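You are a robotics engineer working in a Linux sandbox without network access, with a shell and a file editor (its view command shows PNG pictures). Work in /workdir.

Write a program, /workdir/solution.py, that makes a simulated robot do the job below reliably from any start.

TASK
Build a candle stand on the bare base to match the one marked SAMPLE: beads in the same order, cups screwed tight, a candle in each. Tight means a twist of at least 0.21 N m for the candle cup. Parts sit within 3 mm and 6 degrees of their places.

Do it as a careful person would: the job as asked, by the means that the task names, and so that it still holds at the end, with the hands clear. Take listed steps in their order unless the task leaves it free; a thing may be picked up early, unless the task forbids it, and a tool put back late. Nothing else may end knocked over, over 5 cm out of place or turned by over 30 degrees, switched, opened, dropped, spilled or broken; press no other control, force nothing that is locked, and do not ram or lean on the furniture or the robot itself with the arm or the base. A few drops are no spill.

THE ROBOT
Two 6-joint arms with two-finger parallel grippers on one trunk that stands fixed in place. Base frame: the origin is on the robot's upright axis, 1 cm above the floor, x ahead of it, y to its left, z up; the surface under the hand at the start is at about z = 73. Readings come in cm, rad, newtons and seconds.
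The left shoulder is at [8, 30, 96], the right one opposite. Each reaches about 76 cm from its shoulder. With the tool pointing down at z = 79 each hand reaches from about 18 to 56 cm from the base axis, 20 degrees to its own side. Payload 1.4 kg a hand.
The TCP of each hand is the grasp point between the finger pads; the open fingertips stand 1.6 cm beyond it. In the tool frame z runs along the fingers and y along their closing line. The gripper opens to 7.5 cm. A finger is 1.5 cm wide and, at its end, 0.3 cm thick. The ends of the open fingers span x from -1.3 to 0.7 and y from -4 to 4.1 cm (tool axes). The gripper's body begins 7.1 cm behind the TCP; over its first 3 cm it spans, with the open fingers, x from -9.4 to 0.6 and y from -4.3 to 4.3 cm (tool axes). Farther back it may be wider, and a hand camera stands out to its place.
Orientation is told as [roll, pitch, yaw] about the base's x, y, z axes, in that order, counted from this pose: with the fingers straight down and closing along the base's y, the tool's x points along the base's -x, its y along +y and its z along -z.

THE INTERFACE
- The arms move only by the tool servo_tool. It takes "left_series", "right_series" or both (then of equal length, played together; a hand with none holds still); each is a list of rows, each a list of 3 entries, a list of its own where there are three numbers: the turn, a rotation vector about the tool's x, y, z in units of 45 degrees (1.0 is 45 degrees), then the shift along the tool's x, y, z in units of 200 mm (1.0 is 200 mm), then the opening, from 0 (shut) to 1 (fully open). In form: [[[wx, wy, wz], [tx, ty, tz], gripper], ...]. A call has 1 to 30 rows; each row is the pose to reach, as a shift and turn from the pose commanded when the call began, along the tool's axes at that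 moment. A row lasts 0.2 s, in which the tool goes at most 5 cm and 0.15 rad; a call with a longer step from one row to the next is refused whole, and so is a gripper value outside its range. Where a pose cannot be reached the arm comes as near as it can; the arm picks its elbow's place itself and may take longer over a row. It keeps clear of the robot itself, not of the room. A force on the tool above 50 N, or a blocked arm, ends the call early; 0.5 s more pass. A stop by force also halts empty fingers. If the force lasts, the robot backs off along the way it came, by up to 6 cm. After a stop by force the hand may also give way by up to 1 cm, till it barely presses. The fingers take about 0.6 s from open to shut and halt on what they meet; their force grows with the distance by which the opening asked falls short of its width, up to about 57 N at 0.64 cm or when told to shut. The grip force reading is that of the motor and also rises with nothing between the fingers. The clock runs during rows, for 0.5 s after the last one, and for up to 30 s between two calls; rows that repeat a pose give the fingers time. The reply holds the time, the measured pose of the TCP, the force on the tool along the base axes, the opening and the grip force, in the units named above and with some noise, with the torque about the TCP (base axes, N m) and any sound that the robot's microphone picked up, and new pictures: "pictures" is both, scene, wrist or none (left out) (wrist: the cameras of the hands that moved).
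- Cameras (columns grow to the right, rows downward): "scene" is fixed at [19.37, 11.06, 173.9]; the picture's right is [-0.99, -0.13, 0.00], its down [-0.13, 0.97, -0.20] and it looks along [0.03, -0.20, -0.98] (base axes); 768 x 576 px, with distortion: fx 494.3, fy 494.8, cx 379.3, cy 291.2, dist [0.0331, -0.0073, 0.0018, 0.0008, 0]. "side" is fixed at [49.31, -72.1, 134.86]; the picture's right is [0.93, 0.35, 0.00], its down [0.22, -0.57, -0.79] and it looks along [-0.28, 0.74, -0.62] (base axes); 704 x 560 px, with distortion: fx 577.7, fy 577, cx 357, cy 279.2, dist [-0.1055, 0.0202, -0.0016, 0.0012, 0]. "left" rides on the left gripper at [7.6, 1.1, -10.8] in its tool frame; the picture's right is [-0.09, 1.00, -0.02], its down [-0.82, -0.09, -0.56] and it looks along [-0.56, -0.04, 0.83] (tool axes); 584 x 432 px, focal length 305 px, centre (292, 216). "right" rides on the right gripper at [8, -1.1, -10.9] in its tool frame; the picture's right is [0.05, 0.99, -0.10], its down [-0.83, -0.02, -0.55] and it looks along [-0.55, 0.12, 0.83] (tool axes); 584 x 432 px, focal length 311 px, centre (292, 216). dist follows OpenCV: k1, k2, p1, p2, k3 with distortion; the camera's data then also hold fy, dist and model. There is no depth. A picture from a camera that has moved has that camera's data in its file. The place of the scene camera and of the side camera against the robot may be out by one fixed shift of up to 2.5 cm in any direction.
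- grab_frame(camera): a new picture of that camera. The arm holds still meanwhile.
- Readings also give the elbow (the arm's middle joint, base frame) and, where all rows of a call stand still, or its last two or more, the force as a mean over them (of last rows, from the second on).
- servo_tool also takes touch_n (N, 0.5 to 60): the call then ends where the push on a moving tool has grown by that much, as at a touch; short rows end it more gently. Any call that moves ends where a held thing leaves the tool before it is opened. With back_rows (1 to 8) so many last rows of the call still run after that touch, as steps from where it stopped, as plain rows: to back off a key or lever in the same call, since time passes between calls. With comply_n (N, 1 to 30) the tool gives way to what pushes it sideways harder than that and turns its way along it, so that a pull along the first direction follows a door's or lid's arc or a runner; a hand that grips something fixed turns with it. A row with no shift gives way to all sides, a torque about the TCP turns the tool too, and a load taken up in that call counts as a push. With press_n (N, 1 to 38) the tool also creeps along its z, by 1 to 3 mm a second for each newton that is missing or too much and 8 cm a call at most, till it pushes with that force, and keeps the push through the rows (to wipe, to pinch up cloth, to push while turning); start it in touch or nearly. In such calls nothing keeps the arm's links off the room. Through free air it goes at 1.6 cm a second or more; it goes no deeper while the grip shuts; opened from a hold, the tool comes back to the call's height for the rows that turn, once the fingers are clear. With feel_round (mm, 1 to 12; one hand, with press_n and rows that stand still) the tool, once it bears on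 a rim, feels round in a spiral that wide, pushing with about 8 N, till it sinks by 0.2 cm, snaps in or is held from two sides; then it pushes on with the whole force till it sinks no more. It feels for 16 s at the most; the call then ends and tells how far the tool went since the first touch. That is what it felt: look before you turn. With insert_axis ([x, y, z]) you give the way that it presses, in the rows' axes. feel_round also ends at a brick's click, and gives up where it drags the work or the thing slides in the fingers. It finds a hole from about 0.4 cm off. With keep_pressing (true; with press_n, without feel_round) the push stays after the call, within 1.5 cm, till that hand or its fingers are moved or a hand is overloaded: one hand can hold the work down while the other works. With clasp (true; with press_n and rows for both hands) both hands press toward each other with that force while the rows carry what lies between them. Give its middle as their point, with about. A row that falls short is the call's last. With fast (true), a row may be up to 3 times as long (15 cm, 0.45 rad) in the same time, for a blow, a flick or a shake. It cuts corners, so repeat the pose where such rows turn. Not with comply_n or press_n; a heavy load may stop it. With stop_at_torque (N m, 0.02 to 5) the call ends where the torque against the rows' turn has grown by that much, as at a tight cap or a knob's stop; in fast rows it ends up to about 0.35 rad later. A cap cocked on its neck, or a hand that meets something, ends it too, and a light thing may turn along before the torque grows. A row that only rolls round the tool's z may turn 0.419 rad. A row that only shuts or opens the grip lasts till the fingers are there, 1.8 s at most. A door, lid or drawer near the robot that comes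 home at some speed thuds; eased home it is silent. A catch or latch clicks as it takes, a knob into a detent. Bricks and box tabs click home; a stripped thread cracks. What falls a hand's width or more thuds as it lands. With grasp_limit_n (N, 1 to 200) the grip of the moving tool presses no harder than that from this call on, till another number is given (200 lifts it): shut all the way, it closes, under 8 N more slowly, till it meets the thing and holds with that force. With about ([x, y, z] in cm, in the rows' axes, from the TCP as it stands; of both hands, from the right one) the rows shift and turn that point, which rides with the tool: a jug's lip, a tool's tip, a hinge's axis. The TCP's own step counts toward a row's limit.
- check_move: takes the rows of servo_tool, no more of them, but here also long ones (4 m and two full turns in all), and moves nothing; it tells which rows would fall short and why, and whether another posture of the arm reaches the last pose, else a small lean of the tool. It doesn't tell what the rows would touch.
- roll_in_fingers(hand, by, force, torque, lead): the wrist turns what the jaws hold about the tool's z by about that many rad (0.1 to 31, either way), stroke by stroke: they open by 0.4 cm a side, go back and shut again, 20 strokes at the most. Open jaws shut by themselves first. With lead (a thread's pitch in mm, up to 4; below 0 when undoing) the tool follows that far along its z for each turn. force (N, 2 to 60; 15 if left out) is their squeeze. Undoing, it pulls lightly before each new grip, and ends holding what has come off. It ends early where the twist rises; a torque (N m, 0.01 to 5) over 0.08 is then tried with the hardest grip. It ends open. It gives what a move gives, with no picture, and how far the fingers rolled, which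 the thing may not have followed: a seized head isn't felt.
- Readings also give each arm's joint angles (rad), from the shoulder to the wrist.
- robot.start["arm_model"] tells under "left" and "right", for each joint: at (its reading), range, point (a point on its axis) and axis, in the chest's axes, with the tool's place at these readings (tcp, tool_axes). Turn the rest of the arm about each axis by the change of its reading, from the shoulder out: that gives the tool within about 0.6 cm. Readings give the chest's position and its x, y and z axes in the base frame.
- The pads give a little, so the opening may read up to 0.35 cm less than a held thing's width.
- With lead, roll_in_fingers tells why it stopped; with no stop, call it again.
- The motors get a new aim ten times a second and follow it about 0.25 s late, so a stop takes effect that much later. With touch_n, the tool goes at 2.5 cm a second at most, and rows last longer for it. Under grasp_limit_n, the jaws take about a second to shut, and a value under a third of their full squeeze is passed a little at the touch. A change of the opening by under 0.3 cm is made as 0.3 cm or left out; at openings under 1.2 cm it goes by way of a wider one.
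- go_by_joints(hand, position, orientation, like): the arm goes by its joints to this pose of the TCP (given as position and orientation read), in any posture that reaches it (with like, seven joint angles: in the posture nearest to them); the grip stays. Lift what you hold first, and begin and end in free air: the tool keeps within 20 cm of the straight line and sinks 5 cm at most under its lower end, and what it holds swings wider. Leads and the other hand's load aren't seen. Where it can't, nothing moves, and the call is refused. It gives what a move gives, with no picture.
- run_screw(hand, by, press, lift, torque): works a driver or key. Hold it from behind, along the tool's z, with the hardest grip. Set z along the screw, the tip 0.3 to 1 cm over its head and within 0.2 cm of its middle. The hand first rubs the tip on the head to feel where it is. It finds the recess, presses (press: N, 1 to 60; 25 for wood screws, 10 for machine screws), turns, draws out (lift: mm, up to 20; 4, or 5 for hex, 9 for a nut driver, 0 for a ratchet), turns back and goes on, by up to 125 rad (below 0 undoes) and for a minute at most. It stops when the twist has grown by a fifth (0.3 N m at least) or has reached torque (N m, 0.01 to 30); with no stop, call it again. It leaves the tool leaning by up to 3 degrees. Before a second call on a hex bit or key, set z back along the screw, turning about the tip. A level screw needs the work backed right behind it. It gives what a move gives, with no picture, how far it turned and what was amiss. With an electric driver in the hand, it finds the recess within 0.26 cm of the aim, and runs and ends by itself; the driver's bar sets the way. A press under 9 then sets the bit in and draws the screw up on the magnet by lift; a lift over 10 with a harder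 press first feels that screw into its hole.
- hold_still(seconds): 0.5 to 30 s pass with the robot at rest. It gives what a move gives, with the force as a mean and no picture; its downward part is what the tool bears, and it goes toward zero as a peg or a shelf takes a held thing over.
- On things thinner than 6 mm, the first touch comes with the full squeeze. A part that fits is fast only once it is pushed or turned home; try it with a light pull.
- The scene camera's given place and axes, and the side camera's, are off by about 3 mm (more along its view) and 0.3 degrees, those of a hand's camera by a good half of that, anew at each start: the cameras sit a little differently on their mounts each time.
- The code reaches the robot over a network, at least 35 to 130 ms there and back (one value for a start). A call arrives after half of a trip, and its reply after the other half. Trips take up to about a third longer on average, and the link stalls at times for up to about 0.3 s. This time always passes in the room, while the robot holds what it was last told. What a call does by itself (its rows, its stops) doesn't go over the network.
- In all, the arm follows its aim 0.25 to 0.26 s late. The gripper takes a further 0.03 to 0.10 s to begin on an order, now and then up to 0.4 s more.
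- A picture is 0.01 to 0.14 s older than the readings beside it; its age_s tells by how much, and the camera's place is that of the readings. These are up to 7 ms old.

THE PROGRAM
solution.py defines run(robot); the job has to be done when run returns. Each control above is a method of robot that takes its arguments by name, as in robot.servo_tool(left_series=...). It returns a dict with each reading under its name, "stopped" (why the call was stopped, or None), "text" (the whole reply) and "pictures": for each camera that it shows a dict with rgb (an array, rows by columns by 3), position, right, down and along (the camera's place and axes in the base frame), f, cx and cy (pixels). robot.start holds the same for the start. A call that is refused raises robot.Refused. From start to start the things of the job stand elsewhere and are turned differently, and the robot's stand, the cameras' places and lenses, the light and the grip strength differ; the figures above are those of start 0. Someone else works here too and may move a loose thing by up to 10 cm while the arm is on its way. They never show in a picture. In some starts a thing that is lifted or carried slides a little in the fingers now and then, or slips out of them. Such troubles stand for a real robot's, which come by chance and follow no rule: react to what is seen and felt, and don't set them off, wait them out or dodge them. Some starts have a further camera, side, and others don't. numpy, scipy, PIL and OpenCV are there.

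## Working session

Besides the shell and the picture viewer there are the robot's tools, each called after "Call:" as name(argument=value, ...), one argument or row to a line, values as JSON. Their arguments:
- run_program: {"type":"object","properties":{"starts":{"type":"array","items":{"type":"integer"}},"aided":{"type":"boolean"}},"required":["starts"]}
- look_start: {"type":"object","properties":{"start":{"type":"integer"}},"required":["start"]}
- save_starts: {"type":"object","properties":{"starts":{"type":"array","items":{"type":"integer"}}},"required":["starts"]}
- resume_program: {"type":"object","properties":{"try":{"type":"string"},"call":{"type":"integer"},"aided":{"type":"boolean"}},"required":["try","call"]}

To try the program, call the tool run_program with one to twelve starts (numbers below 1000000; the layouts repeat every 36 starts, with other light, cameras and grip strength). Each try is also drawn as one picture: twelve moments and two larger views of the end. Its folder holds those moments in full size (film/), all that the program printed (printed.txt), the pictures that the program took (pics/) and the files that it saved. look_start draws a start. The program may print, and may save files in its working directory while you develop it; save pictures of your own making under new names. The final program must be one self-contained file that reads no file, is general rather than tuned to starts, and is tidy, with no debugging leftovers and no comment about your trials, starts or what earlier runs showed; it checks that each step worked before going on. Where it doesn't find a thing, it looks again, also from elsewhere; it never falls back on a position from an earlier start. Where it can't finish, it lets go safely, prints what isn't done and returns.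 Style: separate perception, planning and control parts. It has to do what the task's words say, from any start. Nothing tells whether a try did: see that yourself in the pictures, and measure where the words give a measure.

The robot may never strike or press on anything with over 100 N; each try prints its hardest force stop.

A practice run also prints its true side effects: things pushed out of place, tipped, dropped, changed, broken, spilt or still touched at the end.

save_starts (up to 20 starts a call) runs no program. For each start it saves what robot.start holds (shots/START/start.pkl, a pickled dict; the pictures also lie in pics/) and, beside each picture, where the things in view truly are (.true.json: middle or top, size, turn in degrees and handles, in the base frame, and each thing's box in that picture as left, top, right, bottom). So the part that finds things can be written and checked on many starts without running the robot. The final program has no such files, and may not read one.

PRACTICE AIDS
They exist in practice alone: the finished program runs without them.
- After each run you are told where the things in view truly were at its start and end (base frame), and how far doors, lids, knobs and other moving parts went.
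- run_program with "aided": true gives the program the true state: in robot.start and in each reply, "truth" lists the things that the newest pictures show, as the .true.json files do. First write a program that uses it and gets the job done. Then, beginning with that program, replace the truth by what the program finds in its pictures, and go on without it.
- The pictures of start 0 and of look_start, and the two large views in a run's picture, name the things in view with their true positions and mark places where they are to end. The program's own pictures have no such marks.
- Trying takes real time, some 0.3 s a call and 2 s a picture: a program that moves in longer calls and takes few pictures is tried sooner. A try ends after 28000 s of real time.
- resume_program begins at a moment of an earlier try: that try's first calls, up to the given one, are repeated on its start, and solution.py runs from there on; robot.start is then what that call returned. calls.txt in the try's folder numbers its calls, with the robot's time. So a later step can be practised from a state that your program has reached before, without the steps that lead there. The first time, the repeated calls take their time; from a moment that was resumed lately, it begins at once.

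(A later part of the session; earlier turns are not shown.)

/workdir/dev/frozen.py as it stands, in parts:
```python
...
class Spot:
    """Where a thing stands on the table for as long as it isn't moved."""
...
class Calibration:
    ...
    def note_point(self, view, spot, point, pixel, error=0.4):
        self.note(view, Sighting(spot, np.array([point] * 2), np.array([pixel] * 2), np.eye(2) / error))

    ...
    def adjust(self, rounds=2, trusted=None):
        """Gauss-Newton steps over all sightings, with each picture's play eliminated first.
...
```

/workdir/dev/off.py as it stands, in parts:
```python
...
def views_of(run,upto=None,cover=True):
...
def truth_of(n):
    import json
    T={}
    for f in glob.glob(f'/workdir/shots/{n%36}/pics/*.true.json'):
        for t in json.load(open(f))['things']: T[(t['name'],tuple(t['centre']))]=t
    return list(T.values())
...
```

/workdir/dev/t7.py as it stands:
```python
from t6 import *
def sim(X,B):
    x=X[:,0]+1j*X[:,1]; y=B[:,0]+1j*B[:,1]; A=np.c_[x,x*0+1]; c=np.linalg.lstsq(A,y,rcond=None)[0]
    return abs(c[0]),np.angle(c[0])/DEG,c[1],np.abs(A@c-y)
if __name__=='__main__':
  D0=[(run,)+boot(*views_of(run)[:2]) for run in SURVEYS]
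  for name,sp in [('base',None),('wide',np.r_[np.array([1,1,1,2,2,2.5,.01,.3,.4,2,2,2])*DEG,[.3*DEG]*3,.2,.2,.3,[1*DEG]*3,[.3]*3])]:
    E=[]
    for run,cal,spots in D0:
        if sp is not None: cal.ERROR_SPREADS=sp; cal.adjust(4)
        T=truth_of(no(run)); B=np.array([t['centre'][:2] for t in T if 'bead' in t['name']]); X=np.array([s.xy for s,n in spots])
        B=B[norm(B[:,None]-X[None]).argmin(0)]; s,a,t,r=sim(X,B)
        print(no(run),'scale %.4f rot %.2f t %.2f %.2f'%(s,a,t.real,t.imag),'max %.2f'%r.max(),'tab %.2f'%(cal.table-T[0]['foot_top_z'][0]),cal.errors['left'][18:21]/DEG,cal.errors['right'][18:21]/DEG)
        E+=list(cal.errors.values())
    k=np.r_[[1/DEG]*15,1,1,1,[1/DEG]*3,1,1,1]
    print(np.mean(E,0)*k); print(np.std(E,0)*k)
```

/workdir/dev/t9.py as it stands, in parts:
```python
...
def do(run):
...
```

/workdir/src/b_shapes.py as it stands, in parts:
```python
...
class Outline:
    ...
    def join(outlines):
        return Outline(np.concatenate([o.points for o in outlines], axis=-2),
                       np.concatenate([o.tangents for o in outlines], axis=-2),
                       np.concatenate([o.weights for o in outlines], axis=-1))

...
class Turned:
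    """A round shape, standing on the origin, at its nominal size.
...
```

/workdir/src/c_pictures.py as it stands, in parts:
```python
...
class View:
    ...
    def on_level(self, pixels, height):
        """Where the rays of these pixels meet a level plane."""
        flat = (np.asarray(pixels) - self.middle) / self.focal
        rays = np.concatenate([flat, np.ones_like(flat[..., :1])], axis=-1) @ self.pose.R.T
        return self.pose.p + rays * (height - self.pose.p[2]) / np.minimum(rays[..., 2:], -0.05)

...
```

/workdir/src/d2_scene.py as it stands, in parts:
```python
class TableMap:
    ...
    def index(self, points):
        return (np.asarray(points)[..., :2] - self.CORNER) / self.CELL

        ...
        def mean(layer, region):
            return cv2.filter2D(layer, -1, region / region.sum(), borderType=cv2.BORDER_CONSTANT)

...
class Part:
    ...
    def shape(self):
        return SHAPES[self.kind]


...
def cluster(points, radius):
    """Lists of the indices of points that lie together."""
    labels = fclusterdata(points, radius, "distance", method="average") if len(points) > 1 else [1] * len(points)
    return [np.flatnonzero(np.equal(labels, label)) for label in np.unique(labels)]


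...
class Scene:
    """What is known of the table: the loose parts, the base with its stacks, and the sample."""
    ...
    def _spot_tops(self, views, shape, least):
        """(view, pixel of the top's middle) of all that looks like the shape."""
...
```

```bash
cd /workdir && cat src/g_arm.py
```

```text
class Arm:
    """One arm's moves and looks, in true poses."""

    WIND_UP = np.array([0.02, 0.0, 0.0, 0.0, 0.03, 0.03])  # joint turns that take up the friction one way

    def __init__(self, body, planner):
        self.body, self.planner = body, planner
        self.hand, self.scene, self.chain = planner.hand, planner.scene, planner.chain
        self.load = None
        self.lag = np.zeros(6)  # how far the joints come to rest off their command
        self.play = Pose(np.eye(3), np.zeros(3))  # how far the last view stood off the calibration
        self.last_look = body.pose(self.hand)
        self.idle_twists = [0.1]  # what the wrist reads while it turns a cup that runs freely

    @property
    def pose(self):
        return self.play @ self.scene.calibration.true_pose(self.hand, self.body.pose(self.hand))

    @property
    def width(self):
        return self.body.width(self.hand)

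    def told(self, pose):
        return self.planner.told(self.play.inverse() @ pose)

    def aim(self, pose, wind_up=0.0):
        """The command that brings the tool to rest at this pose."""
        told = self.told(pose)
        q = self.chain.inverse(told)[0]
        led = self.chain.forward(q - self.lag + wind_up * self.WIND_UP)[0]
        return self.planner.drawn_in(led @ self.chain.forward(q)[0].inverse() @ told, 0.1, 0.015)

    def command(self, aims, step=3.0, spin=0.14, **options):
        """Goes straight from one command to the next. Returns why the robot stopped, or None."""
        rows = []
        for start, end in itertools.pairwise([self.body.command[self.hand], *aims]):
            distance, angle = start.gap(end)
            count = int(max(distance / step, angle / spin)) + 1
            rows += [start.toward(end, (k + 1) / count) for k in range(count)]
        return self.body.follow(self.hand, rows, **options)

    def move(self, poses, **options):
        stopped = self.command([self.aim(pose) for pose in poses], **options)
        if stopped:
            raise Setback(f"the {self.hand} arm stopped: {stopped}")

    def set_jaws(self, opening, squeeze=200):
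        self.command([self.body.command[self.hand]] * 2, opening=opening, grasp_limit_n=squeeze)

    def travel(self, goal, opening=None):
        """Goes up, across and down to the goal, clear of everything on the table."""
        over_start, over_goal = self.planner.route(self.pose, goal, max(opening or 0, self.width), self.load)
        self.move([over_start, over_start, *self.planner.swing(over_start, over_goal), over_goal, goal],
                  step=3.8, opening=opening)

    def learn_lag(self, goal, gain):
        miss = self.chain.inverse(self.body.pose(self.hand))[0] - self.chain.inverse(self.told(goal))[0]
        self.lag = np.clip(self.lag + gain * miss, -0.12, 0.12)

    def settle(self, goal, tolerance, tries=4):
        """Comes down on the goal, always the same way, till the fingertips rest within tolerance."""
        above = goal.shifted(1.8 * UP)
        for attempt in range(tries):
            stopped = self.command([self.aim(above), self.aim(above, 1), self.aim(above, 1), self.aim(above),
                                    self.aim(goal)], step=1.0)
            if stopped:
                raise Setback(f"the {self.hand} arm stopped: {stopped}")
            miss = self.pose.to_world(2 * UP) - goal.to_world(2 * UP)
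            self.learn_lag(goal, 0.5 if attempt else 0.7)
            log('    settle', miss, self.lag / DEG)  #DBG
            if norm(miss * [1, 1, 0.5]) < tolerance:
                break

    def snap(self):
        view = View(self.body.picture(self.hand), self.hand, self.body.mounts[self.hand], self.body.joints(self.hand))
        view.true_tool, view.pose = self.pose, self.scene.calibration.camera_on(self.pose, view)
        return view

    def look(self, base_shift=0.0, pivot=None):
        """Takes a view into the scene. Returns it, and how well each known thing showed."""
        view = self.snap()
        distance, angle = view.tool.gap(self.last_look)
        if self.load and self.load.kind in SHAPES:
            self.track_load(view)
        self.hide_hand(view)
        scores = self.scene.update(view, distance > 4 or angle > 15 * DEG, base_shift, pivot)
        self.last_look = view.tool
        self.play = view.true_tool @ self.scene.calibration.true_pose(self.hand, view.tool).inverse()
        probe('look', self, view, scores)  #DBG
        return view, scores

    def hide_hand(self, view):
        view.cover_shelf(self.chain.shelf)
        view.cover_fingers(self.width)
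        if self.load:
            hull = 1.06 * load_balls(self.load.kind, self.scene.scale)[:, :3]
            view.cover((view.true_tool @ self.load.pose).to_world(hull))

    def track_load(self, view):
        """Notes where the part in the hand sits, if it has slid or swung between the fingers."""
        load = self.load
        (slid, slide), (swung, swing) = (match_held(view, SHAPES[load.kind], load.pose, self.scene.scale, freely)
                                         for freely in (False, True))
        if swing.score > max(0.36, slide.score + 0.15) and (slide.score < 0.25 or swung.gap(load.pose)[1] > 5 * DEG):
            log('  SWUNG', swung.p - load.pose.p, turn_vector(swung.R @ load.pose.R.T) / DEG, swing.score)  #DBG
            load.pose = swung
        elif slide.score > 0.27 and norm(slid.p - load.pose.p) > 0.15:
            log('  SLID', slid.p - load.pose.p, '%.2f' % slide.score)  #DBG
            load.pose = slid

    def holds(self, kind):
        """Whether the shut fingers stand as far apart as such a thing is wide."""
        if kind == "base":
            return 0.12 < self.width < 0.8
        return -0.5 < self.width - 2 * self.scene.scale * SHAPES[kind].radius < 0.25

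    def check_parts(self, target, least):
        """Looks whether the target shows at least that well, and the parts round it are still there."""
        scene, (view, scores) = self.scene, self.look()
        if (scores[target] or 0) < least:
            raise Setback(f"the {target.kind} is not where it was")
        for part in scene.parts:
            foot = scene.foot(part.spot)
            if scores[part] is not None and scores[part] < 0.16 and part.score > 0.4 and norm(view.pose.p - foot) < 32:
                if in_plain_sight(view.pose.p, foot, part.shape.height, scene.posts([part])):
                    raise Setback(f"a {part.kind} is not where it was")

    def pick(self, part, grasp):
        """Takes a part off the table and notes how it sits between the fingers."""
        scene, opening = self.scene, opening_for(part.kind, self.scene.scale)
        reach = grasp.p - scene.foot(part.spot)
        self.travel(self.planner.drawn_in(grasp.shifted((9.0 - reach[2]) * UP)), opening)
        for least, tolerance in ((0.27, 0.25), (0.0, 0.15), (0.0, 0.15)):
            self.check_parts(part, least)
            grasp = Pose(grasp.R, scene.foot(part.spot) + reach)
            if norm(self.pose.p - grasp.p) < 0.22:
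                break
            self.settle(grasp, tolerance, 3)
        self.set_jaws(0.0, SQUEEZES[part.kind])
        scene.parts.remove(part)
        log('  width %.2f' % self.width)  #DBG
        if not self.holds(part.kind):
            raise Setback(f"the fingers missed the {part.kind}")
        self.command([self.body.command[self.hand].shifted(0.6 * grasp.R[2, 2] ** 3 * UP)])
        view = self.snap()
        foot, match = match_standing(view, part.shape, scene.foot(part.spot), scene.scale, 0.4)
        standing = Pose(np.eye(3), foot if match.score > 0.33 else scene.foot(part.spot))
        self.load = Load(part.kind, self.pose.inverse() @ standing)
        probe('look', self, view, {})  #DBG
        log('  held', self.load.pose.p, '%.2f' % match.score)  #DBG

    def let_go(self, rise):
        """Opens the fingers and draws them straight up."""
        here = self.pose
        self.set_jaws(self.width + 1.9)
        self.load = None
        self.move([here.shifted(rise * UP)], step=1.5)

    def withdraw(self, height):
        """Rises clear of the work. Keeps hold of a loose part, and lets go of anything else."""
        if self.load and not self.holds(self.load.kind):
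            self.load = None
        if self.load and self.load.kind == "base":
            self.command([self.aim(self.pose.shifted((self.scene.table - (self.pose @ self.load.pose).p[2]) * UP))], 0.5)
            self.load, self.lag = None, np.zeros(6)
        if not self.load and self.body.opening[self.hand] < self.width - 0.1:
            self.command([self.aim(self.pose)])
            self.set_jaws(self.width + 1.9)
        self.command([self.aim(self.pose.shifted(max(height - self.pose.p[2], 0) * UP))], 2.0)

    def put(self, place):
        """Stands the part in the hand on the table."""
        scene, kind = self.scene, self.load.kind

        def placing():
            if pose := self.planner.placing(self.load, place, opening_for(kind, scene.scale), scene.posts()):
                return pose.shifted((scene.table - place[2]) * UP)
            raise Setback(f"there is no room to put the {kind} down")

        self.travel(placing().shifted(4 * UP))
        self.look()
        pose = placing()
        self.settle(pose.shifted(0.4 * UP), 0.25, 2)
        self.move([pose.shifted(-0.12 * UP)], step=0.3)
        part = Part(kind, Spot((self.pose @ self.load.pose).p[:2]))
        self.let_go(4.0)
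        scene.parts.append(part)
        if (self.look()[1][part] or 0) < 0.3:
            raise Setback(f"the {kind} doesn't stand where it was put")

    def move_base(self, grasp, site):
        """Carries the base by its middle rod to the site."""
        scene = self.scene
        hold = scene.calibration.frame(scene.base).inverse() @ grasp
        self.travel(self.planner.drawn_in(grasp.shifted(5 * UP)), opening_for("base", 1))
        for tolerance in (0.25, 0.15):
            if (self.look()[1][scene.base] or 0) < 0.35:
                raise Setback("the base is not where it was")
            self.settle(scene.calibration.frame(scene.base) @ hold, tolerance, 3)
        self.set_jaws(0.0)
        log('  width %.2f' % self.width)  #DBG
        if not 0.12 < self.width < 0.8:
            raise Setback("the fingers missed the rod")
        start, end = (scene.calibration.frame(spot) @ hold for spot in (scene.base, site))
        scene.base, self.load, unloaded = None, Load("base", hold.inverse()), self.lag
        for _ in range(7):
            self.move([start.shifted(2 * UP)], step=1.0)
            self.learn_lag(start.shifted(2 * UP), 0.9)
            log('    lift', self.pose.p - start.p, self.lag / DEG)  #DBG
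            if self.pose.p[2] > start.p[2] + 1.2:
                break
        self.travel(end.shifted(2.5 * UP))
        self.learn_lag(end.shifted(2.5 * UP), 0.9)
        log('    there', self.pose.p - end.p, self.lag / DEG)  #DBG
        self.move([end], step=0.5)
        self.lag = unloaded
        self.move([end], step=0.5)
        log('    down', self.pose.p - end.p)  #DBG
        frame = self.pose @ self.load.pose
        self.let_go(5.5)
        scene.base = Spot(frame.p[:2], bearing(frame.R[:, 0]))
        self.travel(self.planner.outlook(site.xy), FULL_OPENING)
        if (self.look(1.5)[1][scene.base] or 0) < 0.3:
            raise Setback("the base doesn't stand where it was put")


class Wrench:
    """A hand that has hold of a cup on its rod. It presses the cup down and turns it clockwise.

    The press lets the table's friction keep the base from turning along.
    """

    # twists in N m beyond the wrist's own friction; the task's measure is 0.21, the rest is reserve
    SEATED, TIGHT, AMPLE = 0.11, 0.255, 0.34

    def __init__(self, arm, axis, sweep):
        self.arm, self.start, self.axis, self.sweep = arm, arm.pose, axis, sweep
        self.angle = self.depth = 0.0

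    def _aim(self, angle):
        swing = turn(-angle * UP)
        return self.arm.aim(Pose(swing, self.axis - swing @ self.axis - self.depth * UP) @ self.start)

    def set_depth(self, depth):
        """Commands the hand that far below where it took hold."""
        self.depth = depth
        self.arm.command([self._aim(self.angle)], step=1.2)

    def press(self, force):
        for _ in range(4):
            missing = force - self.arm.body.push(self.arm.hand)
            if abs(missing) < 2.5:
                break
            self.set_depth(np.clip(self.depth + missing / 5.5, 0, 12))
        probe('cup', 'press', self)  #DBG

    def turn_to(self, angle, **options):
        """Returns whether the turn was stopped on the way."""
        angles = np.linspace(self.angle, angle, min(int((angle - self.angle) / 0.11) + 2, Body.MOST_ROWS + 1))
        stopped = self.arm.command([self._aim(each) for each in angles[1:]], **options)
        turned = angle_about(UP, self.arm.pose.R[:, 0], self.start.R[:, 0])
        self.angle = wrap(turned - np.pi / 2) + np.pi / 2 if stopped else angle
        probe('cup', 'stop' if stopped else 'turn', self)  #DBG
        if stopped:
            self.set_depth(self.depth)
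        return bool(stopped)

    def has_caught(self):
        """Turns the cup into its thread and tries with a light pull whether it holds."""
        self.set_depth(1.0)
        self.turn_to(self.sweep, stop_at_torque=0.25)
        low = self.arm.pose.p[2]
        self.set_depth(self.start.p[2] - low - 1.1)
        log('  pull %.2f' % (self.arm.pose.p[2] - low))  #DBG
        return self.arm.pose.p[2] - low < 0.4

    def run_down(self):
        """Turns the cup on through the sweep. Returns the twist that it took once seated, or 0."""
        for torque in (0.14, 0.17, 0.2):
            self.press(18)
            if not self.turn_to(self.sweep, stop_at_torque=torque):
                self.arm.idle_twists.append(self.arm.body.twist(self.arm.hand))
            if self.sweep - self.angle < 32 * DEG:
                break
            if (twist := self.pull_tight()) > self.SEATED:
                return twist
        return 0.0

    def pull_tight(self):
        """Turns on in small steps under a firm press, till the twist is ample or the base gives way."""
        friction, twists, best = np.median(self.arm.idle_twists), [0.0], 0.0
        for force, steps in ((30, 5), (39, 3)):
            self.press(force)
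            for _ in range(steps):
                self.turn_to(self.angle + 4 * DEG)
                twists.append(self.arm.body.twist(self.arm.hand) - friction)
                best = max(best, np.mean(twists[-2:]))
                if best > self.AMPLE:
                    break
            if not self.SEATED < best < (self.TIGHT + self.AMPLE) / 2:
                break
        log('  twist %.2f friction %.2f' % (best, friction))  #DBG
        return best


class Builder:
    """The work on the stand, done by one arm with the fingers straight down."""

    # where, in steps beside the aim, a part is tried in turn
    TRIES = ((0, 0), (0, 0), (1, 0), (-1, 0), (0, 1), (0, -1), (2, 0), (-2, 0), (1, 1), (-1, 1), (1, -1), (-1, -1))

    def __init__(self, arm):
        self.arm, self.scene, self.planner = arm, arm.scene, arm.planner

    def sight_base(self, shift=0.4, pivot=None):
        view, scores = self.arm.look(shift, pivot)
        if (scores[self.scene.base] or 0) < 0.27:
            raise Setback("the base is not where it was")
        return view

    def over(self, load, point, yaw, height):
        """The tool's pose that has the load's foot that high over a point of the stand."""
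        return self.planner.placings(load, self.scene.on_stand(self.scene.base, point) + height * UP, [yaw])[yaw]

    def stroke(self, load, rod):
        """The yaw at which a turn of a cup begins, and the angle that it can sweep."""
        ends = self.planner.stroke_range(load, rod)
        if ends is None:
            raise Setback("there is no room to turn the cup")
        return ends[0], (ends[0] - ends[1]) * DEG

    def insert(self, mouth, yaw, least_depth, accept=lambda: True):
        """Brings the part in the hand onto a rod's tip, or into a cup."""
        arm, scene, load = self.arm, self.scene, self.arm.load

        def offset():
            return self.over(load, mouth, yaw, 0).R.T @ ((arm.pose @ load.pose).p - scene.on_stand(scene.base, mouth))

        arm.travel(self.over(load, mouth, yaw, 3.2))
        self.sight_base()
        depths = []
        for steps in self.TRIES:
            aside = 0.13 * np.r_[steps, 0]
            for _ in range(3):
                goal = self.over(load, mouth, yaw, 0.45)
                arm.settle(goal.shifted(goal.R @ aside), 0.07, 5)
                self.sight_base()
                if load.pose.R[2, 2] > -np.cos(12 * DEG):
                    raise Setback(f"the {load.kind} has swung in the fingers")
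                log('   poised', offset())  #DBG
                if norm((offset() - aside)[:2]) < 0.09:
                    break
            poised = arm.pose
            step_down = arm.aim(poised.shifted((offset()[2] - 0.85) * UP)) @ arm.aim(poised).inverse()
            arm.command([step_down @ arm.body.command[arm.hand]], step=0.35)
            before = offset()  #DBG
            self.sight_base()
            log('  peck', load.kind, before, offset())  #DBG
            if not arm.holds(load.kind):
                raise Setback(f"the {load.kind} has left the fingers")
            depths.append(offset()[2])
            if depths[-1] > min(least_depth, min(depths) + least_depth + 0.15) and accept():
                return
            arm.move([arm.pose.shifted(2 * UP), *self.planner.swing(arm.pose.shifted(2 * UP), poised.shifted(UP))], step=0.7)
        raise Setback(f"the {load.kind} doesn't go on")

    def stack(self, rod):
        """Leads the bead in the hand down the rod, or stands the candle in the rod's cup."""
        arm, scene, load = self.arm, self.scene, self.arm.load
        level, yaw = len(scene.stacks[rod]), self.planner.stacking_yaw(load, rod)
        mouth = mouth_of(rod, level)
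        self.insert(mouth, yaw, 0.45)
        way = scene.scale * (mouth - seat_of(rod, level))[2]
        way = min(way + (0.6 if load.kind == "candle" else -0.1), LONGEST_PASS)
        arm.move([self.over(load, mouth, yaw, -depth) for depth in np.linspace(0.85, way, int(way) + 1)[1:]], step=1.0)
        log('  lowered', arm.pose.p - self.over(load, mouth, yaw, -way).p)  #DBG
        arm.let_go(way + 2.5)

    def start_cup(self, rod):
        """Sets the cup in the hand on the rod and turns it till its thread has caught."""
        arm, mouth = self.arm, mouth_of(rod, ROD_BEADS[rod])
        yaw, sweep = self.stroke(arm.load, rod)
        self.insert(mouth, yaw, 0.12, lambda: Wrench(arm, self.scene.on_stand(self.scene.base, mouth), sweep).has_caught())
        arm.move([arm.pose])
        arm.let_go(3.5)

    def is_on(self, rod, kind):
        """Looks, from several sides if need be, whether a part of that kind tops the rod's stack."""
        arm, scene = self.arm, self.scene
        level = len(scene.stacks[rod])
        load = Load(kind, self.planner.grip_pose(kind, np.zeros(3), 0.0, 0.0).inverse())
        for yaw in (None, 30, -30):
            if yaw is not None:
                arm.travel(self.planner.drawn_in(self.over(load, mouth_of(rod, level), yaw, 5.0)))
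            score = scene.sight_stacked(self.sight_base(), rod, level, kind)
            log('  on %s %.2f' % (kind, score))  #DBG
            if score > 0.3:
                return True
        return False

    def tighten(self, rod):
        """Screws the rod's cup down, stroke by stroke, till it is tight."""
        arm, scene, seat = self.arm, self.scene, seat_of(rod, ROD_BEADS[rod])
        cup = Load("cup", self.planner.grip_pose("cup", np.zeros(3), 0.0, 0.0).inverse())
        yaw, sweep = self.stroke(cup, rod)
        arm.travel(self.over(cup, seat, yaw, 3.0), opening_for("cup", scene.scale))
        self.sight_base(1.0)
        slips = 0
        for _ in range(int(1800 * DEG / sweep) + 2):
            arm.settle(self.over(cup, seat, yaw, 0.1), 0.18, 2)
            arm.set_jaws(0.0)
            if not arm.holds("cup"):
                raise Setback("the fingers missed the cup")
            wrench = Wrench(arm, scene.on_stand(scene.base, seat), sweep)
            twist = wrench.run_down()
            wrench.angle -= 3 * DEG * (twist > 0)
            wrench.set_depth(0.0)
            if twist > Wrench.TIGHT:
                arm.let_go(4.0)
                return
            arm.set_jaws(opening_for("cup", scene.scale))
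            yaws = np.linspace(yaw - wrench.angle / DEG, yaw, 12)
            arm.move([self.over(cup, seat, each, 0.3) for each in yaws], spin=0.4, fast=True)
            self.sight_base(1.0, rod if twist else None)
            slips += twist > 0
            if slips > 1:
                raise Setback("the base turns along before the cup is tight")
        raise Setback("the cup doesn't come tight")
```

```bash
cd /workdir && cat src/h_job.py; cat dev/t9.py; cat dev/build.py; cat dev/ed.py
```

```text
class Job:
    """Takes the steps that the stand still needs, and looks again after each setback."""

    # azimuth, distance from the shoulder, height, lean and yaw of each hand for the survey
    OUTLOOKS = ((50, 24, 98, 0, -100), (36, 31, 98, 5, 10), (-15, 21, 98, 0, 100), (-35, 33, 98, 0, 70),
                (-52, 26, 98, 0, 15), (-22, 24, 98, 0, -20), (9, 26, 98, 0, 0), (-18, 34, 98, 5, 5),
                (-48, 38, 98, 10, 0), (-32, 42, 98, 18, 10), (-28, 50, 101, 24, -45), (-2, 50, 101, 24, 0),
                (22, 44, 98, 15, -10), (13, 36, 98, 6, -10), (4, 32, 98, 0, -70))
    PATIENCE = 5  # setbacks without any progress

    def __init__(self, robot):
        self.body = Body(robot)
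        self.scene = Scene(self.body.chains, 74.0)
        self.planners = {hand: ArmPlanner(hand, self.scene, self.body.mounts[hand]) for hand in HANDS}
        self.arms = {hand: Arm(self.body, self.planners[hand]) for hand in HANDS}
        self.wanted = self.builder = self.active = None
        self.surveys = 0
        self.tight = set()  # rods whose cups are tight
        self.offered = None  # (rod, kind) of a part that was brought to a rod and not yet seen on it

    def rest(self, arm):
        return arm.planner.polar(30, 24, 99)

    def use(self, hand):
        """The arm of that hand, once the other one is out of the way."""
        if self.active and self.active.hand != hand:
            self.active.travel(self.rest(self.active))
        self.active = self.arms.get(hand)
        return self.active

    def look_around(self):
        """Views of the whole table from both hands, from somewhat different places each time."""
        def swing(arm, goal):
            arm.move(arm.planner.swing(arm.pose, goal), step=3.8, opening=None if arm.load else FULL_OPENING)

        for arm in self.arms.values():
            arm.withdraw(97)
        for arm in self.arms.values():
            swing(arm, self.rest(arm))
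        self.active, views, change = None, [], (0, 1, -1)[self.surveys % 3]
        self.surveys += 1
        for arm in self.arms.values():
            for azimuth, distance, height, lean, yaw in self.OUTLOOKS:
                swing(arm, arm.planner.polar(azimuth + 4 * change, distance, height, lean, yaw + 12 * change))
                views.append(arm.snap())
                arm.hide_hand(views[-1])
            swing(arm, self.rest(arm))
        return views

    def survey(self):
        scene, views = self.scene, self.look_around()
        if self.wanted is None:
            scene.calibrate(views)
        scene.survey(views)
        if not (scene.base and scene.sample):
            raise Setback("the base and the sample weren't both found")
        if self.wanted is None:
            beads = scene.read_sample(views)
            if not all(itertools.chain(*beads)):
                raise Setback("the sample's beads couldn't all be seen")
            self.wanted = [stack + ["cup", "candle"] for stack in beads]
        probe('survey', self)  #DBG

    def put_aside(self, arm):
        """Stands a part that is still in the hand on a free place, to take it afresh."""
        scene, planner = self.scene, arm.planner
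        near = Part(arm.load.kind, Spot(planner.polar(-10, 35, 0).p[:2]))
        for place in free_places(planner, planner, near)[:40]:
            if planner.placing(arm.load, place, opening_for(near.kind, scene.scale), scene.posts()):
                return self.use(arm.hand).put(place)
        raise Setback(f"there is no room to put the {near.kind} down")

    def fetch(self, part, planner, keep_off=None):
        plan = plan_fetch(self.planners, planner, part, keep_off)
        if plan is None:
            raise Setback(f"no hand can get at the {part.kind}")
        hand, grasp, place = plan
        log('FETCH', part.kind, hand, part.spot.xy, place, 'lean %.0f' % (np.arccos(min(1, -grasp.R[2, 2])) / DEG))  #DBG
        self.use(hand).pick(part, grasp)
        self.active.put(place)

    def site_base(self):
        """Has the base stand where one arm can work on all of its rods."""
        scene = self.scene
        for planner, site in base_sites(self.planners)[:30]:
            if site is scene.base:
                self.builder = Builder(self.arms[planner.hand])
                return
            if plan_base_move(self.planners, site):
                for part in [part for part in scene.parts if plate_distance(site, part.spot.xy) < 3.3]:
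                    self.fetch(part, planner, site)
                hand, grasp = plan_base_move(self.planners, site)
                log('BASE', hand, scene.base, site, 'lean %.0f' % (np.arccos(min(1, -grasp.R[2, 2])) / DEG))  #DBG
                self.use(hand).move_base(grasp, site)
                return
        raise Setback("the base can't be brought within reach")

    def steps_left(self):
        """(rod, step) still to do: beads, cups, then candles, the middle rod last."""
        steps = []
        for rod in (0, 2, 1):
            kinds = self.wanted[rod][len(self.scene.stacks[rod]):]
            steps += [(rod, step) for step in kinds[:-1] + ["tighten"] * (rod not in self.tight) + kinds[-1:]]
        return sorted(steps, key=lambda step: (step[1] == "candle", step[1] in ("cup", "tighten")))

    def candidates(self, kind):
        """The loose parts of a kind, the nearest first; faint ones only if they are needed."""
        needed = sum(step == kind for _, step in self.steps_left())
        parts = sorted((part for part in self.scene.parts if part.kind == kind), key=lambda part: -part.score)
        return sorted(parts[:needed] + [part for part in parts[needed:] if part.score > 0.5],
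                      key=lambda part: self.builder.planner.distance(part.spot.xy))

    def add_part(self, rod, kind):
        """Sets a part on the rod, or brings one within the builder's reach."""
        planner, parts = self.builder.planner, self.candidates(kind)
        if not parts:
            raise Setback(f"no {kind} was found")
        for part in parts:
            if grasp := plan_grasp(planner, part):
                break
        else:
            return self.fetch(parts[0], planner)
        log('ADD', rod, kind, planner.hand, part.spot.xy, 't %.0f' % self.body.reading['t'])  #DBG
        self.use(planner.hand).pick(part, grasp)
        self.offered = rod, kind
        if kind == "cup":
            self.builder.start_cup(rod)
        else:
            self.builder.stack(rod)

    def check_offered(self):
        rod, kind = self.offered
        self.use(self.builder.arm.hand)
        seen, self.offered = self.builder.is_on(rod, kind), None
        if not seen:
            raise Setback(f"the {kind} isn't on its rod")
        self.scene.stacks[rod].append(kind)

    def tighten(self, rod):
        self.use(self.builder.arm.hand)
        self.builder.tighten(rod)
        self.tight.add(rod)
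        self.builder.sight_base(1.0, rod)

    def take_step(self):
        """Does the next thing that is to be done. Returns False when there is none."""
        loaded = [arm for arm in self.arms.values() if arm.load]
        if loaded:
            self.offered = None
            self.put_aside(loaded[0])
        elif self.offered:
            self.check_offered()
        elif not self.builder:
            self.site_base()
        elif not self.steps_left():
            return False
        elif self.steps_left()[0][1] == "tighten":
            self.tighten(self.steps_left()[0][0])
        else:
            self.add_part(*self.steps_left()[0])
        return True

    def run(self):
        setbacks = collections.Counter()
        while max(setbacks.values(), default=0) < self.PATIENCE:
            try:
                self.survey()
                while self.take_step():
                    pass
                break
            except (Setback, self.body.robot.Refused) as setback:
                print(f"Looking again: {setback}.")
                log('SETBACK', setback)  #DBG
                setbacks[len(self.tight) + sum(map(len, self.scene.stacks))] += 1
        self.finish()

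    def finish(self):
        """Leaves the hands empty and clear of the work, and tells what isn't done."""
        for arm in self.arms.values():
            arm.withdraw(97)
        for arm in self.arms.values():
            arm.command([arm.aim(pose) for pose in arm.planner.swing(arm.pose, self.rest(arm))], step=3.8)
        if self.wanted is None:
            print("Not done: nothing was built, as the base and the sample could not be made out.")
        elif self.steps_left():
            print("Not done: " + ", ".join(f"{step} (rod {rod + 1})" for rod, step in self.steps_left()) + ".")
        else:
            print("Done: the stand matches the sample.")
        log('LEFT', self.wanted and self.steps_left())  #DBG


def run(robot):
    Job(robot).run()
from t7 import *
def do(run):
    b,V,L=views_of(run,None if run<'runs/011' else 22 if run<'runs/018' else 30); sc=Scene(b.chains,74.); t=time.time(); sc.calibrate(V); sc.survey(V); T=truth_of(no(run))
    B=np.array([t['centre'][:2] for t in T if 'bead' in t['name']]); X=np.array([p.spot.xy for p in sc.parts if p.kind in BEAD_TINTS][:7])
    s,a,t0,r=sim(X,B[norm(B[:,None]-X[None]).argmin(0)]); tr=lambda p:(lambda z:np.array([z.real,z.imag]))(s*np.exp(1j*a*DEG)*complex(*p)+t0)
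    good={};bad=[];err=0
    for p in sc.parts:
        tt=min(T,key=lambda t:norm(tr(p.spot.xy)-t['centre'][:2])); d=norm(tr(p.spot.xy)-tt['centre'][:2])
        if d<.6 and p.kind in tt['name'].replace('candle cup','cup'): good.setdefault(p.kind,[]).append(p.score); err=max(err,d)
        else: bad.append('%s%s %.2f'%(p.kind,np.round(p.spot.xy),p.score))
    tb=[t for t in T if 'bare' in t['name']][0]
    print(no(run),'%.0fs'%(time.time()-t),sum(map(len,good.values())),' '.join('%s %.2f'%(k[:3],min(v)) for k,v in sorted(good.items())),'err %.2f'%err,'base %.2f %.1f'%(norm(tr(sc.base.xy)-tb['centre'][:2]),wrap(sc.base.yaw/DEG+a-tb['yaw'],180)),'sc %.3f'%(sc.scale*s/(max(tb['size'])/23.1)),
      '/'.join(''.join((k or '?')[0] for k in r) for r in sc.read_sample(V)),bad[:3])
    return sc,V,max(tb['size'])/23.1/s
if __name__=='__main__':
    ims=[]
    S.log=lambda *a:print(a[0][6:],end=' ') if a[0].startswith('stand') and float(a[0][6:])>.2 else 0
    for run in SURVEYS[int(sys.argv[1])::2]:
        sc,V,_=do(run)
        for v in V: del v.truth

        pickle.dump((sc,V,_),open('/tmp/sc%s.pkl'%run[5:],'wb'))
import sys,re; sys.path.insert(0,'/workdir/dev')
from harness import source
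s=source(); open('/workdir/dev/frozen.py','w').write(s)
final=''.join(l for l in s.splitlines(True) if not l.rstrip().endswith('#DBG'))
compile(final,'final','exec'); assert not re.search(r'(?<![.\w])(log|probe)\(',final)
open('/workdir/dev/final.py','w').write(final)
open('/workdir/solution.py','w').write(final if 'final' in sys.argv else open('/workdir/dev/stub.py').read())
print(len(final.splitlines()),'lines; long:',[n+1 for n,l in enumerate(final.splitlines()) if len(l)>120])
def sub(f,a,b,c=1):
    f='/workdir/'+f if '/' in f else [x for x in __import__('glob').glob('/workdir/src/%s*.py'%f)][0]
    s=open(f).read(); assert a in s,(f,a); open(f,'w').write(s.replace(a,b,c))
def cut(f,a,b,new):
    f='/workdir/'+f if '/' in f else [x for x in __import__('glob').glob('/workdir/src/%s*.py'%f)][0]
    s=open(f).read(); i=s.index(a); j=s.index(b,i+1) if b else len(s); open(f,'w').write(s[:i]+new+s[j:])
```

```bash
cd /workdir && cat dev/t7.py dev/harness.py dev/stub.py; ls runs | tr '\n' ' '; diff <(sed -n '/^class Scene/,/def sight_stand/p' dev/frozen.py) <(sed -n '/^class Scene/,/def sight_stand/p' src/d2_scene.py); grep -n "^CANDLE" -A2 dev/frozen.py
```

```text
from t6 import *
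def sim(X,B):
    x=X[:,0]+1j*X[:,1]; y=B[:,0]+1j*B[:,1]; A=np.c_[x,x*0+1]; c=np.linalg.lstsq(A,y,rcond=None)[0]
    return abs(c[0]),np.angle(c[0])/DEG,c[1],np.abs(A@c-y)
if __name__=='__main__':
  D0=[(run,)+boot(*views_of(run)[:2]) for run in SURVEYS]
  for name,sp in [('base',None),('wide',np.r_[np.array([1,1,1,2,2,2.5,.01,.3,.4,2,2,2])*DEG,[.3*DEG]*3,.2,.2,.3,[1*DEG]*3,[.3]*3])]:
    E=[]
    for run,cal,spots in D0:
        if sp is not None: cal.ERROR_SPREADS=sp; cal.adjust(4)
        T=truth_of(no(run)); B=np.array([t['centre'][:2] for t in T if 'bead' in t['name']]); X=np.array([s.xy for s,n in spots])
        B=B[norm(B[:,None]-X[None]).argmin(0)]; s,a,t,r=sim(X,B)
        print(no(run),'scale %.4f rot %.2f t %.2f %.2f'%(s,a,t.real,t.imag),'max %.2f'%r.max(),'tab %.2f'%(cal.table-T[0]['foot_top_z'][0]),cal.errors['left'][18:21]/DEG,cal.errors['right'][18:21]/DEG)
        E+=list(cal.errors.values())
    k=np.r_[[1/DEG]*15,1,1,1,[1/DEG]*3,1,1,1]
    print(np.mean(E,0)*k); print(np.std(E,0)*k)
import sys,os,glob,pickle,types,builtins,traceback,time
import numpy as np
np.set_printoptions(suppress=True,precision=2,linewidth=200)
def source(files=None):
    return '\n\n'.join(open(f).read() for f in (files or sorted(glob.glob('/workdir/src/*.py'))))
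def load(save=None):
    m=types.ModuleType('S'); sys.modules['S']=m; m.log=(lambda *a:P(*a)) if save else (lambda *a:print(*a,end=' | '))
    m.probe=lambda *a:None
    if save:
        open(save,'w').write(open('/workdir/dev/frozen.py').read()); exec(compile(open(save).read(),save,'exec'),m.__dict__)
    else:
        for f in sorted(glob.glob('/workdir/src/*.py')): exec(compile(open(f).read(),f,'exec'),m.__dict__)
    return m
_f=None
def P(*a):
    global _f
    if _f is None: _f=open('out.txt','w')
    builtins.print(*a,file=_f,flush=True)
def startno(): return int(os.getcwd().split('start')[-1].split('_')[0])
def slim(rep):
    rep=dict(rep); rep['pictures']={k:{a:b for a,b in v.items() if a!='rgb'} for k,v in (rep.get('pictures') or {}).items()}
    return rep
class Rec:
    """records calls; pictures are read back from pics/"""
    def __init__(s,robot):
        s._r=robot; s.start=robot.start; s.Refused=robot.Refused; s.n=0; s.last=robot.start
        s._f=open('rec.pkl','wb'); pickle.dump(('start',{},slim(robot.start)),s._f); s._f.flush()
    def __getattr__(s,name):
        def call(**kw):
            s.n+=1
            try: rep=getattr(s._r,name)(**kw)
            except s.Refused as e:
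                P('REFUSED',s.n,name,e); pickle.dump((name,kw,{'refused':str(e)}),s._f); raise
            pickle.dump((name,kw,slim(rep)),s._f); s._f.flush(); s.last={**s.last,**rep}
            extra=[l for l in rep.get('text','').split('\n') if l and 'joints allow' not in l and not l.startswith(('left_','right_','chest','t:','pictures','picture'))]
            if name!='grab_frame' and (rep.get('stopped') or extra): P('  #%d'%s.n,'TEXT',str(extra)[:400])
            return rep
        return call
def read(run,pics=True):
    import cv2
    out=[];f=open(run+'/rec.pkl','rb')
    while True:
        try: out.append(pickle.load(f))
        except Exception: break
    class Pic(dict):
        def __missing__(s,k):
            if k=='rgb': return cv2.imread(s['file'])[...,::-1].copy()
            raise KeyError(k)
    files={k:iter(sorted(glob.glob('%s/pics/*_%s.png'%(run,k)),key=lambda f:int(os.path.basename(f).split('_')[0]))) for k in('left','right','scene','side')}
    for n,(name,kw,rep) in enumerate(out):
        for k in list(rep.get('pictures',{})): rep['pictures'][k]=Pic(rep['pictures'][k],file=next(files[k],None))
    return out
import sys; sys.path.insert(0,'/workdir/dev')
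import live
def run(robot): live.main(robot)
003_start0 003_start15 003_start4 004_start0 004_start112 004_start4 004_start40 004_start76 005_start0 005_start112 005_start4 005_start40 006_start0 006_start36 007_start36 008_start36 009_start0 009_start1 009_start2 010_start37 010_start39 010_start41 010_start42 010_start44 010_start47 010_start48 010_start50 010_start54 010_start57 010_start59 010_start65 011_start0 011_start41 011_start44 012_start0 013_start0 013_start41 013_start44 014_start0 014_start41 014_start44 014_start48 015_start41 016_start41 017_start41 017_start48 017_start73 017_start74 017_start75 017_start78 018_start101 018_start109 018_start111 018_start114 018_start77 018_start79 018_start81 018_start82 018_start84 018_start85 018_start86 018_start93 37,38c37,41
<         """A first calibration from the beads, which are told apart ever more finely."""
<         tops, top = self._spot_tops(views, ROUND_BEAD, 0.42), ROUND_BEAD.height
---
>         """A first calibration from the beads and cups, which are told apart ever more finely."""
>         tops = [(view, pixel, shape.height) for shape in (ROUND_BEAD, CUP)
>                 for view, pixel in self._spot_tops(views, shape, 0.42)]
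>         if len(tops) < 20:
>             raise Setback("too few parts were seen")
40,41c43,44
<             places = np.array([np.r_[view.on_level(pixel, self.table + top)[:2],
<                                      hands_apart * HANDS.index(view.hand)] for view, pixel in tops])
---
>             places = np.array([np.r_[view.on_level(pixel, self.table + top)[:2], 99 * top,
>                                      hands_apart * HANDS.index(view.hand)] for view, pixel, top in tops])
45,46c48,49
<                 for k in members if len(members) > 1 else ():
<                     self.calibration.note_point(tops[k][0], spot, top * UP, tops[k][1])
---
>                 for view, pixel, top in (tops[k] for k in members if len(members) > 1):
>                     self.calibration.note_point(view, spot, top * UP, pixel)
254:CANDLE = Turned(1.445, 6.0, wall=(1.445, 0.0, 6.0, 0.8),
255-                rings=((1.445, 6.0, 1.2, (90, 0)), (1.445, 0.0, 0.6, (0, -90))))
256-SHAPES = {"crystal": CUT_BEAD, "pearl": ROUND_BEAD, "metal": ROUND_BEAD, "cup": CUP, "candle": CANDLE}
```

```bash
cd /workdir && grep -n "def views_of" -A16 dev/t*.py | head -40; grep -n "SURVEYS=" dev/t*.py
cat > dev/t40.py <<'EOF'
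from t9 import *
import dataclasses
S.log=lambda *a:print(a[0][6:],end=' ') if a[0].startswith('stand') and float(a[0][6:])>.1 else 0
mode=sys.argv[1]
def setc(c):
    S.CANDLE=c; S.SHAPES['candle']=c
if 'o' in mode: setc(S.Turned(1.445,6.0,wall=(1.445,0.0,6.0,0.8),crown=.5,rings=((1.445,6.0,1.2,(90,0)),(1.445,0.0,0.6,(0,-90)))))
if 'n' in mode: setc(S.Turned(1.43,5.89,wall=(1.43,0.0,5.89,0.8),crown=.6,rings=((1.43,5.89,1.2,(90,0)),(1.41,0.0,0.6,(0,-90)))))
for r in sys.argv[2:]:
    try: do('runs/018_start'+r)
    except Exception as e: print(r,'ERR',repr(e))
EOF
(timeout 500 python3 dev/t40.py o 81 84 86 > /tmp/a.txt 2>&1 &  timeout 500 python3 dev/t40.py x 81 84 86 > /tmp/b.txt 2>&1; wait); cat /tmp/a.txt /tmp/b.txt
```

```text
0.12 0.24 0.11 81 ERR AttributeError("'NoneType' object has no attribute 'xy'")
0.22 0.60 84 36s 14 can 0.37 cry 0.47 cup 0.39 met 0.53 pea 0.46 err 0.16 base 0.03 -0.4 sc 1.001 cp/mpcm/cp []
0.29 0.61 86 33s 14 can 0.49 cry 0.51 cup 0.35 met 0.37 pea 0.49 err 0.20 base 0.01 -0.1 sc 1.001 cp/mpcm/cp []
0.12 0.24 0.11 81 ERR AttributeError("'NoneType' object has no attribute 'xy'")
0.22 0.61 84 37s 14 can 0.25 cry 0.47 cup 0.39 met 0.53 pea 0.46 err 0.16 base 0.03 -0.4 sc 1.003 cp/mpcm/cp []
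0.28 0.60 86 34s 14 can 0.41 cry 0.51 cup 0.35 met 0.37 pea 0.49 err 0.19 base 0.01 -0.1 sc 1.002 cp/mpcm/cp []
```

```bash
cd /workdir && grep -n "def views_of" -A16 dev/*.py | head -40; grep -n "SURVEYS *=" dev/*.py
cat > dev/t41.py <<'EOF'
from t9 import *
run='runs/018_start'+sys.argv[1]
b,V,L=views_of(run,30); sc=Scene(b.chains,74.)
T=truth_of(no(run))
for t in T: print(t['name'],np.round(t['centre'],1))
tops=[(view,pixel,shape.height) for shape in (ROUND_BEAD,CUP) for view,pixel in sc._spot_tops(V,shape,.42)]
print(len(tops))
self=sc
for radius, hands_apart in ((2.5, 99), (2.0, 99), (2.0, 0), (1.0, 0)):
    places = np.array([np.r_[view.on_level(pixel, self.table + top)[:2], 99 * top, hands_apart * HANDS.index(view.hand)] for view, pixel, top in tops])
    self.calibration.sightings = {}
    out=[]
    for members in cluster(places, radius):
        spot = Spot(places[members, :2].mean(axis=0))
        if len(members)>1: out.append('%s%s%d/%d(%.1f)'%('b' if places[members[0],2]<230 else 'c',np.round(spot.xy,1),sum(tops[k][0].hand=='left' for k in members),sum(tops[k][0].hand=='right' for k in members),places[members,:2].std(0).max()))
        for view, pixel, top in (tops[k] for k in members if len(members) > 1):
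            self.calibration.note_point(view, spot, top * UP, pixel)
    self.calibration.adjust(5)
    for view in V: self.calibration.aim(view)
    print(radius,sc.table,sc.scale,' '.join(out))
EOF
(timeout 500 python3 dev/t40.py n 84 86 > /tmp/a.txt 2>&1 &  timeout 500 python3 dev/t41.py 81 > /tmp/b.txt 2>&1; wait); cat /tmp/a.txt /tmp/b.txt
```

```text
dev/off.py:6:def views_of(run,upto=None,cover=True):
dev/off.py-7-    L=read(run); last={}; V=[]
dev/off.py-8-    class R: start=L[0][2]
dev/off.py-9-    b=Body(R)
dev/off.py-10-    for n,(name,kw,rep) in enumerate(L):
dev/off.py-11-        if upto and len(V)>=upto: break
dev/off.py-12-        if name=='grab_frame':
dev/off.py-13-            h=kw['camera']
dev/off.py-14-            if h in HANDS:
dev/off.py-15-                v=View(rep['pictures'][h],h,b.mounts[h],b.joints(h)); v.width=b.width(h); cover and (v.cover_shelf(b.chains[h].shelf),v.cover_fingers(v.width)); v.n=n; v.truth=rep.get('truth'); V.append(v)
dev/off.py-16-        else: b.reading.update(rep)
dev/off.py-17-    return b,V,L
dev/off.py-18-def truth_of(n):
dev/off.py-19-    import json
dev/off.py-20-    T={}
dev/off.py-21-    for f in glob.glob(f'/workdir/shots/{n%36}/pics/*.true.json'):
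dev/off.py-22-        for t in json.load(open(f))['things']: T[(t['name'],tuple(t['centre']))]=t
dev/off.py:29:SURVEYS=['runs/009_start0','runs/009_start2']+sorted(glob.glob('runs/010_*'))+sorted(glob.glob('runs/01[78]_*'))
0.22 0.60 84 31s 14 can 0.25 cry 0.47 cup 0.39 met 0.53 pea 0.46 err 0.16 base 0.03 -0.4 sc 1.004 cp/mpcm/cp []
0.28 0.61 86 26s 14 can 0.41 cry 0.51 cup 0.35 met 0.37 pea 0.49 err 0.20 base 0.01 -0.1 sc 1.002 cp/mpcm/cp []
bare stand base [47.7 13.  79.4]
crystal bead [29.7 30.9 75.2]
pearl bead [30.5 22.8 75.2]
wax candle [46.2 -4.9 77.3]
metal bead [43.7 41.4 75.2]
pearl bead [40.2 29.8 75.2]
crystal bead [35.9 29.1 75.2]
metal bead [59.8 21.3 75.2]
wax candle [51.2 -9.8 77.3]
crystal bead [62.7 -5.  75.2]
pearl bead [38.7 36.3 75.2]
wax candle [ 63.3 -17.2  77.3]
candle cup [32.2 -9.7 75.4]
candle cup [ 42.3 -17.   75.4]
candle cup [56.1 41.4 75.4]
107
2.5 74.16246757127783 1.0333855104322882 b[63.  -4.4]5/0(0.5) b[60.1 21.9]8/0(0.6) b[43.8 42. ]7/0(0.3) b[38.7 36.9]7/0(0.4) b[40.2 30.4]9/0(0.5) b[36.  29.6]9/0(0.4) b[30.6 23.4]7/0(0.4) b[29.8 31.4]7/0(0.4) c[56.3 41.9]4/0(0.2) c[ 54.8 -12.4]5/0(0.7) c[49.6 -7. ]3/0(0.5) c[55.4 -7.4]0/2(0.8) c[33.7 -9.2]0/4(0.6) c[ 43.8 -17.7]0/7(1.1) c[ 71.4 -17. ]0/2(0.6) b[66.5 -4.2]0/5(1.0) b[64.1 25.5]0/2(0.9)
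2.0 74.13760447083534 1.0305532403169282 b[57.9 21.3]0/2(0.0) b[60.8 -5. ]0/6(0.1) c[ 65.  -16.9]0/2(0.4) c[30.6 -9.5]0/5(0.0) c[ 40.6 -16.9]0/8(0.0) b[62.9 -5. ]5/0(0.0) b[60.3 21.1]8/0(0.1) b[39.4 36.3]7/0(0.0) b[44.5 41.4]7/0(0.0) b[36.5 29.1]9/0(0.0) b[40.8 29.8]9/0(0.0) b[30.3 30.9]7/0(0.0) b[31.1 22.8]7/0(0.0) c[56.9 41.3]4/0(0.0) c[ 54.1 -12.7]5/0(0.3) c[48.8 -7.3]3/0(0.3)
2.0 74.12665709208828 1.0301490456797118 b[63.  -5.1]5/0(0.0) b[60.5 -5.2]0/6(0.0) b[57.6 20.8]0/2(0.0) b[60.4 21.1]8/0(0.1) b[39.4 36.3]7/0(0.0) b[44.5 41.4]7/0(0.0) b[40.9 29.8]9/0(0.0) b[36.5 29.1]9/0(0.0) b[31.1 22.8]7/0(0.0) b[30.3 30.9]7/0(0.0) c[ 54.2 -12.8]5/0(0.3) c[48.9 -7.3]3/0(0.3) c[30.5 -9.5]0/5(0.0) c[ 40.6 -17. ]0/8(0.0) c[ 64.7 -17.1]0/2(0.4) c[56.9 41.3]4/0(0.0)
1.0 74.12268643711508 1.0300155299064009 b[63.  -5.2]5/0(0.0) b[60.5 -5.2]0/6(0.0) b[57.6 20.8]0/2(0.0) b[60.4 21.1]8/0(0.0) b[39.4 36.3]7/0(0.0) b[44.5 41.4]7/0(0.0) b[40.9 29.8]9/0(0.0) b[36.5 29.1]9/0(0.0) b[31.1 22.8]7/0(0.0) b[30.3 30.9]7/0(0.0) c[ 54.2 -12.8]5/0(0.3) c[48.9 -7.4]3/0(0.3) c[30.6 -9.5]0/5(0.0) c[ 40.6 -17. ]0/8(0.0) c[ 64.7 -17.1]0/2(0.4) c[56.9 41.3]4/0(0.0)
```

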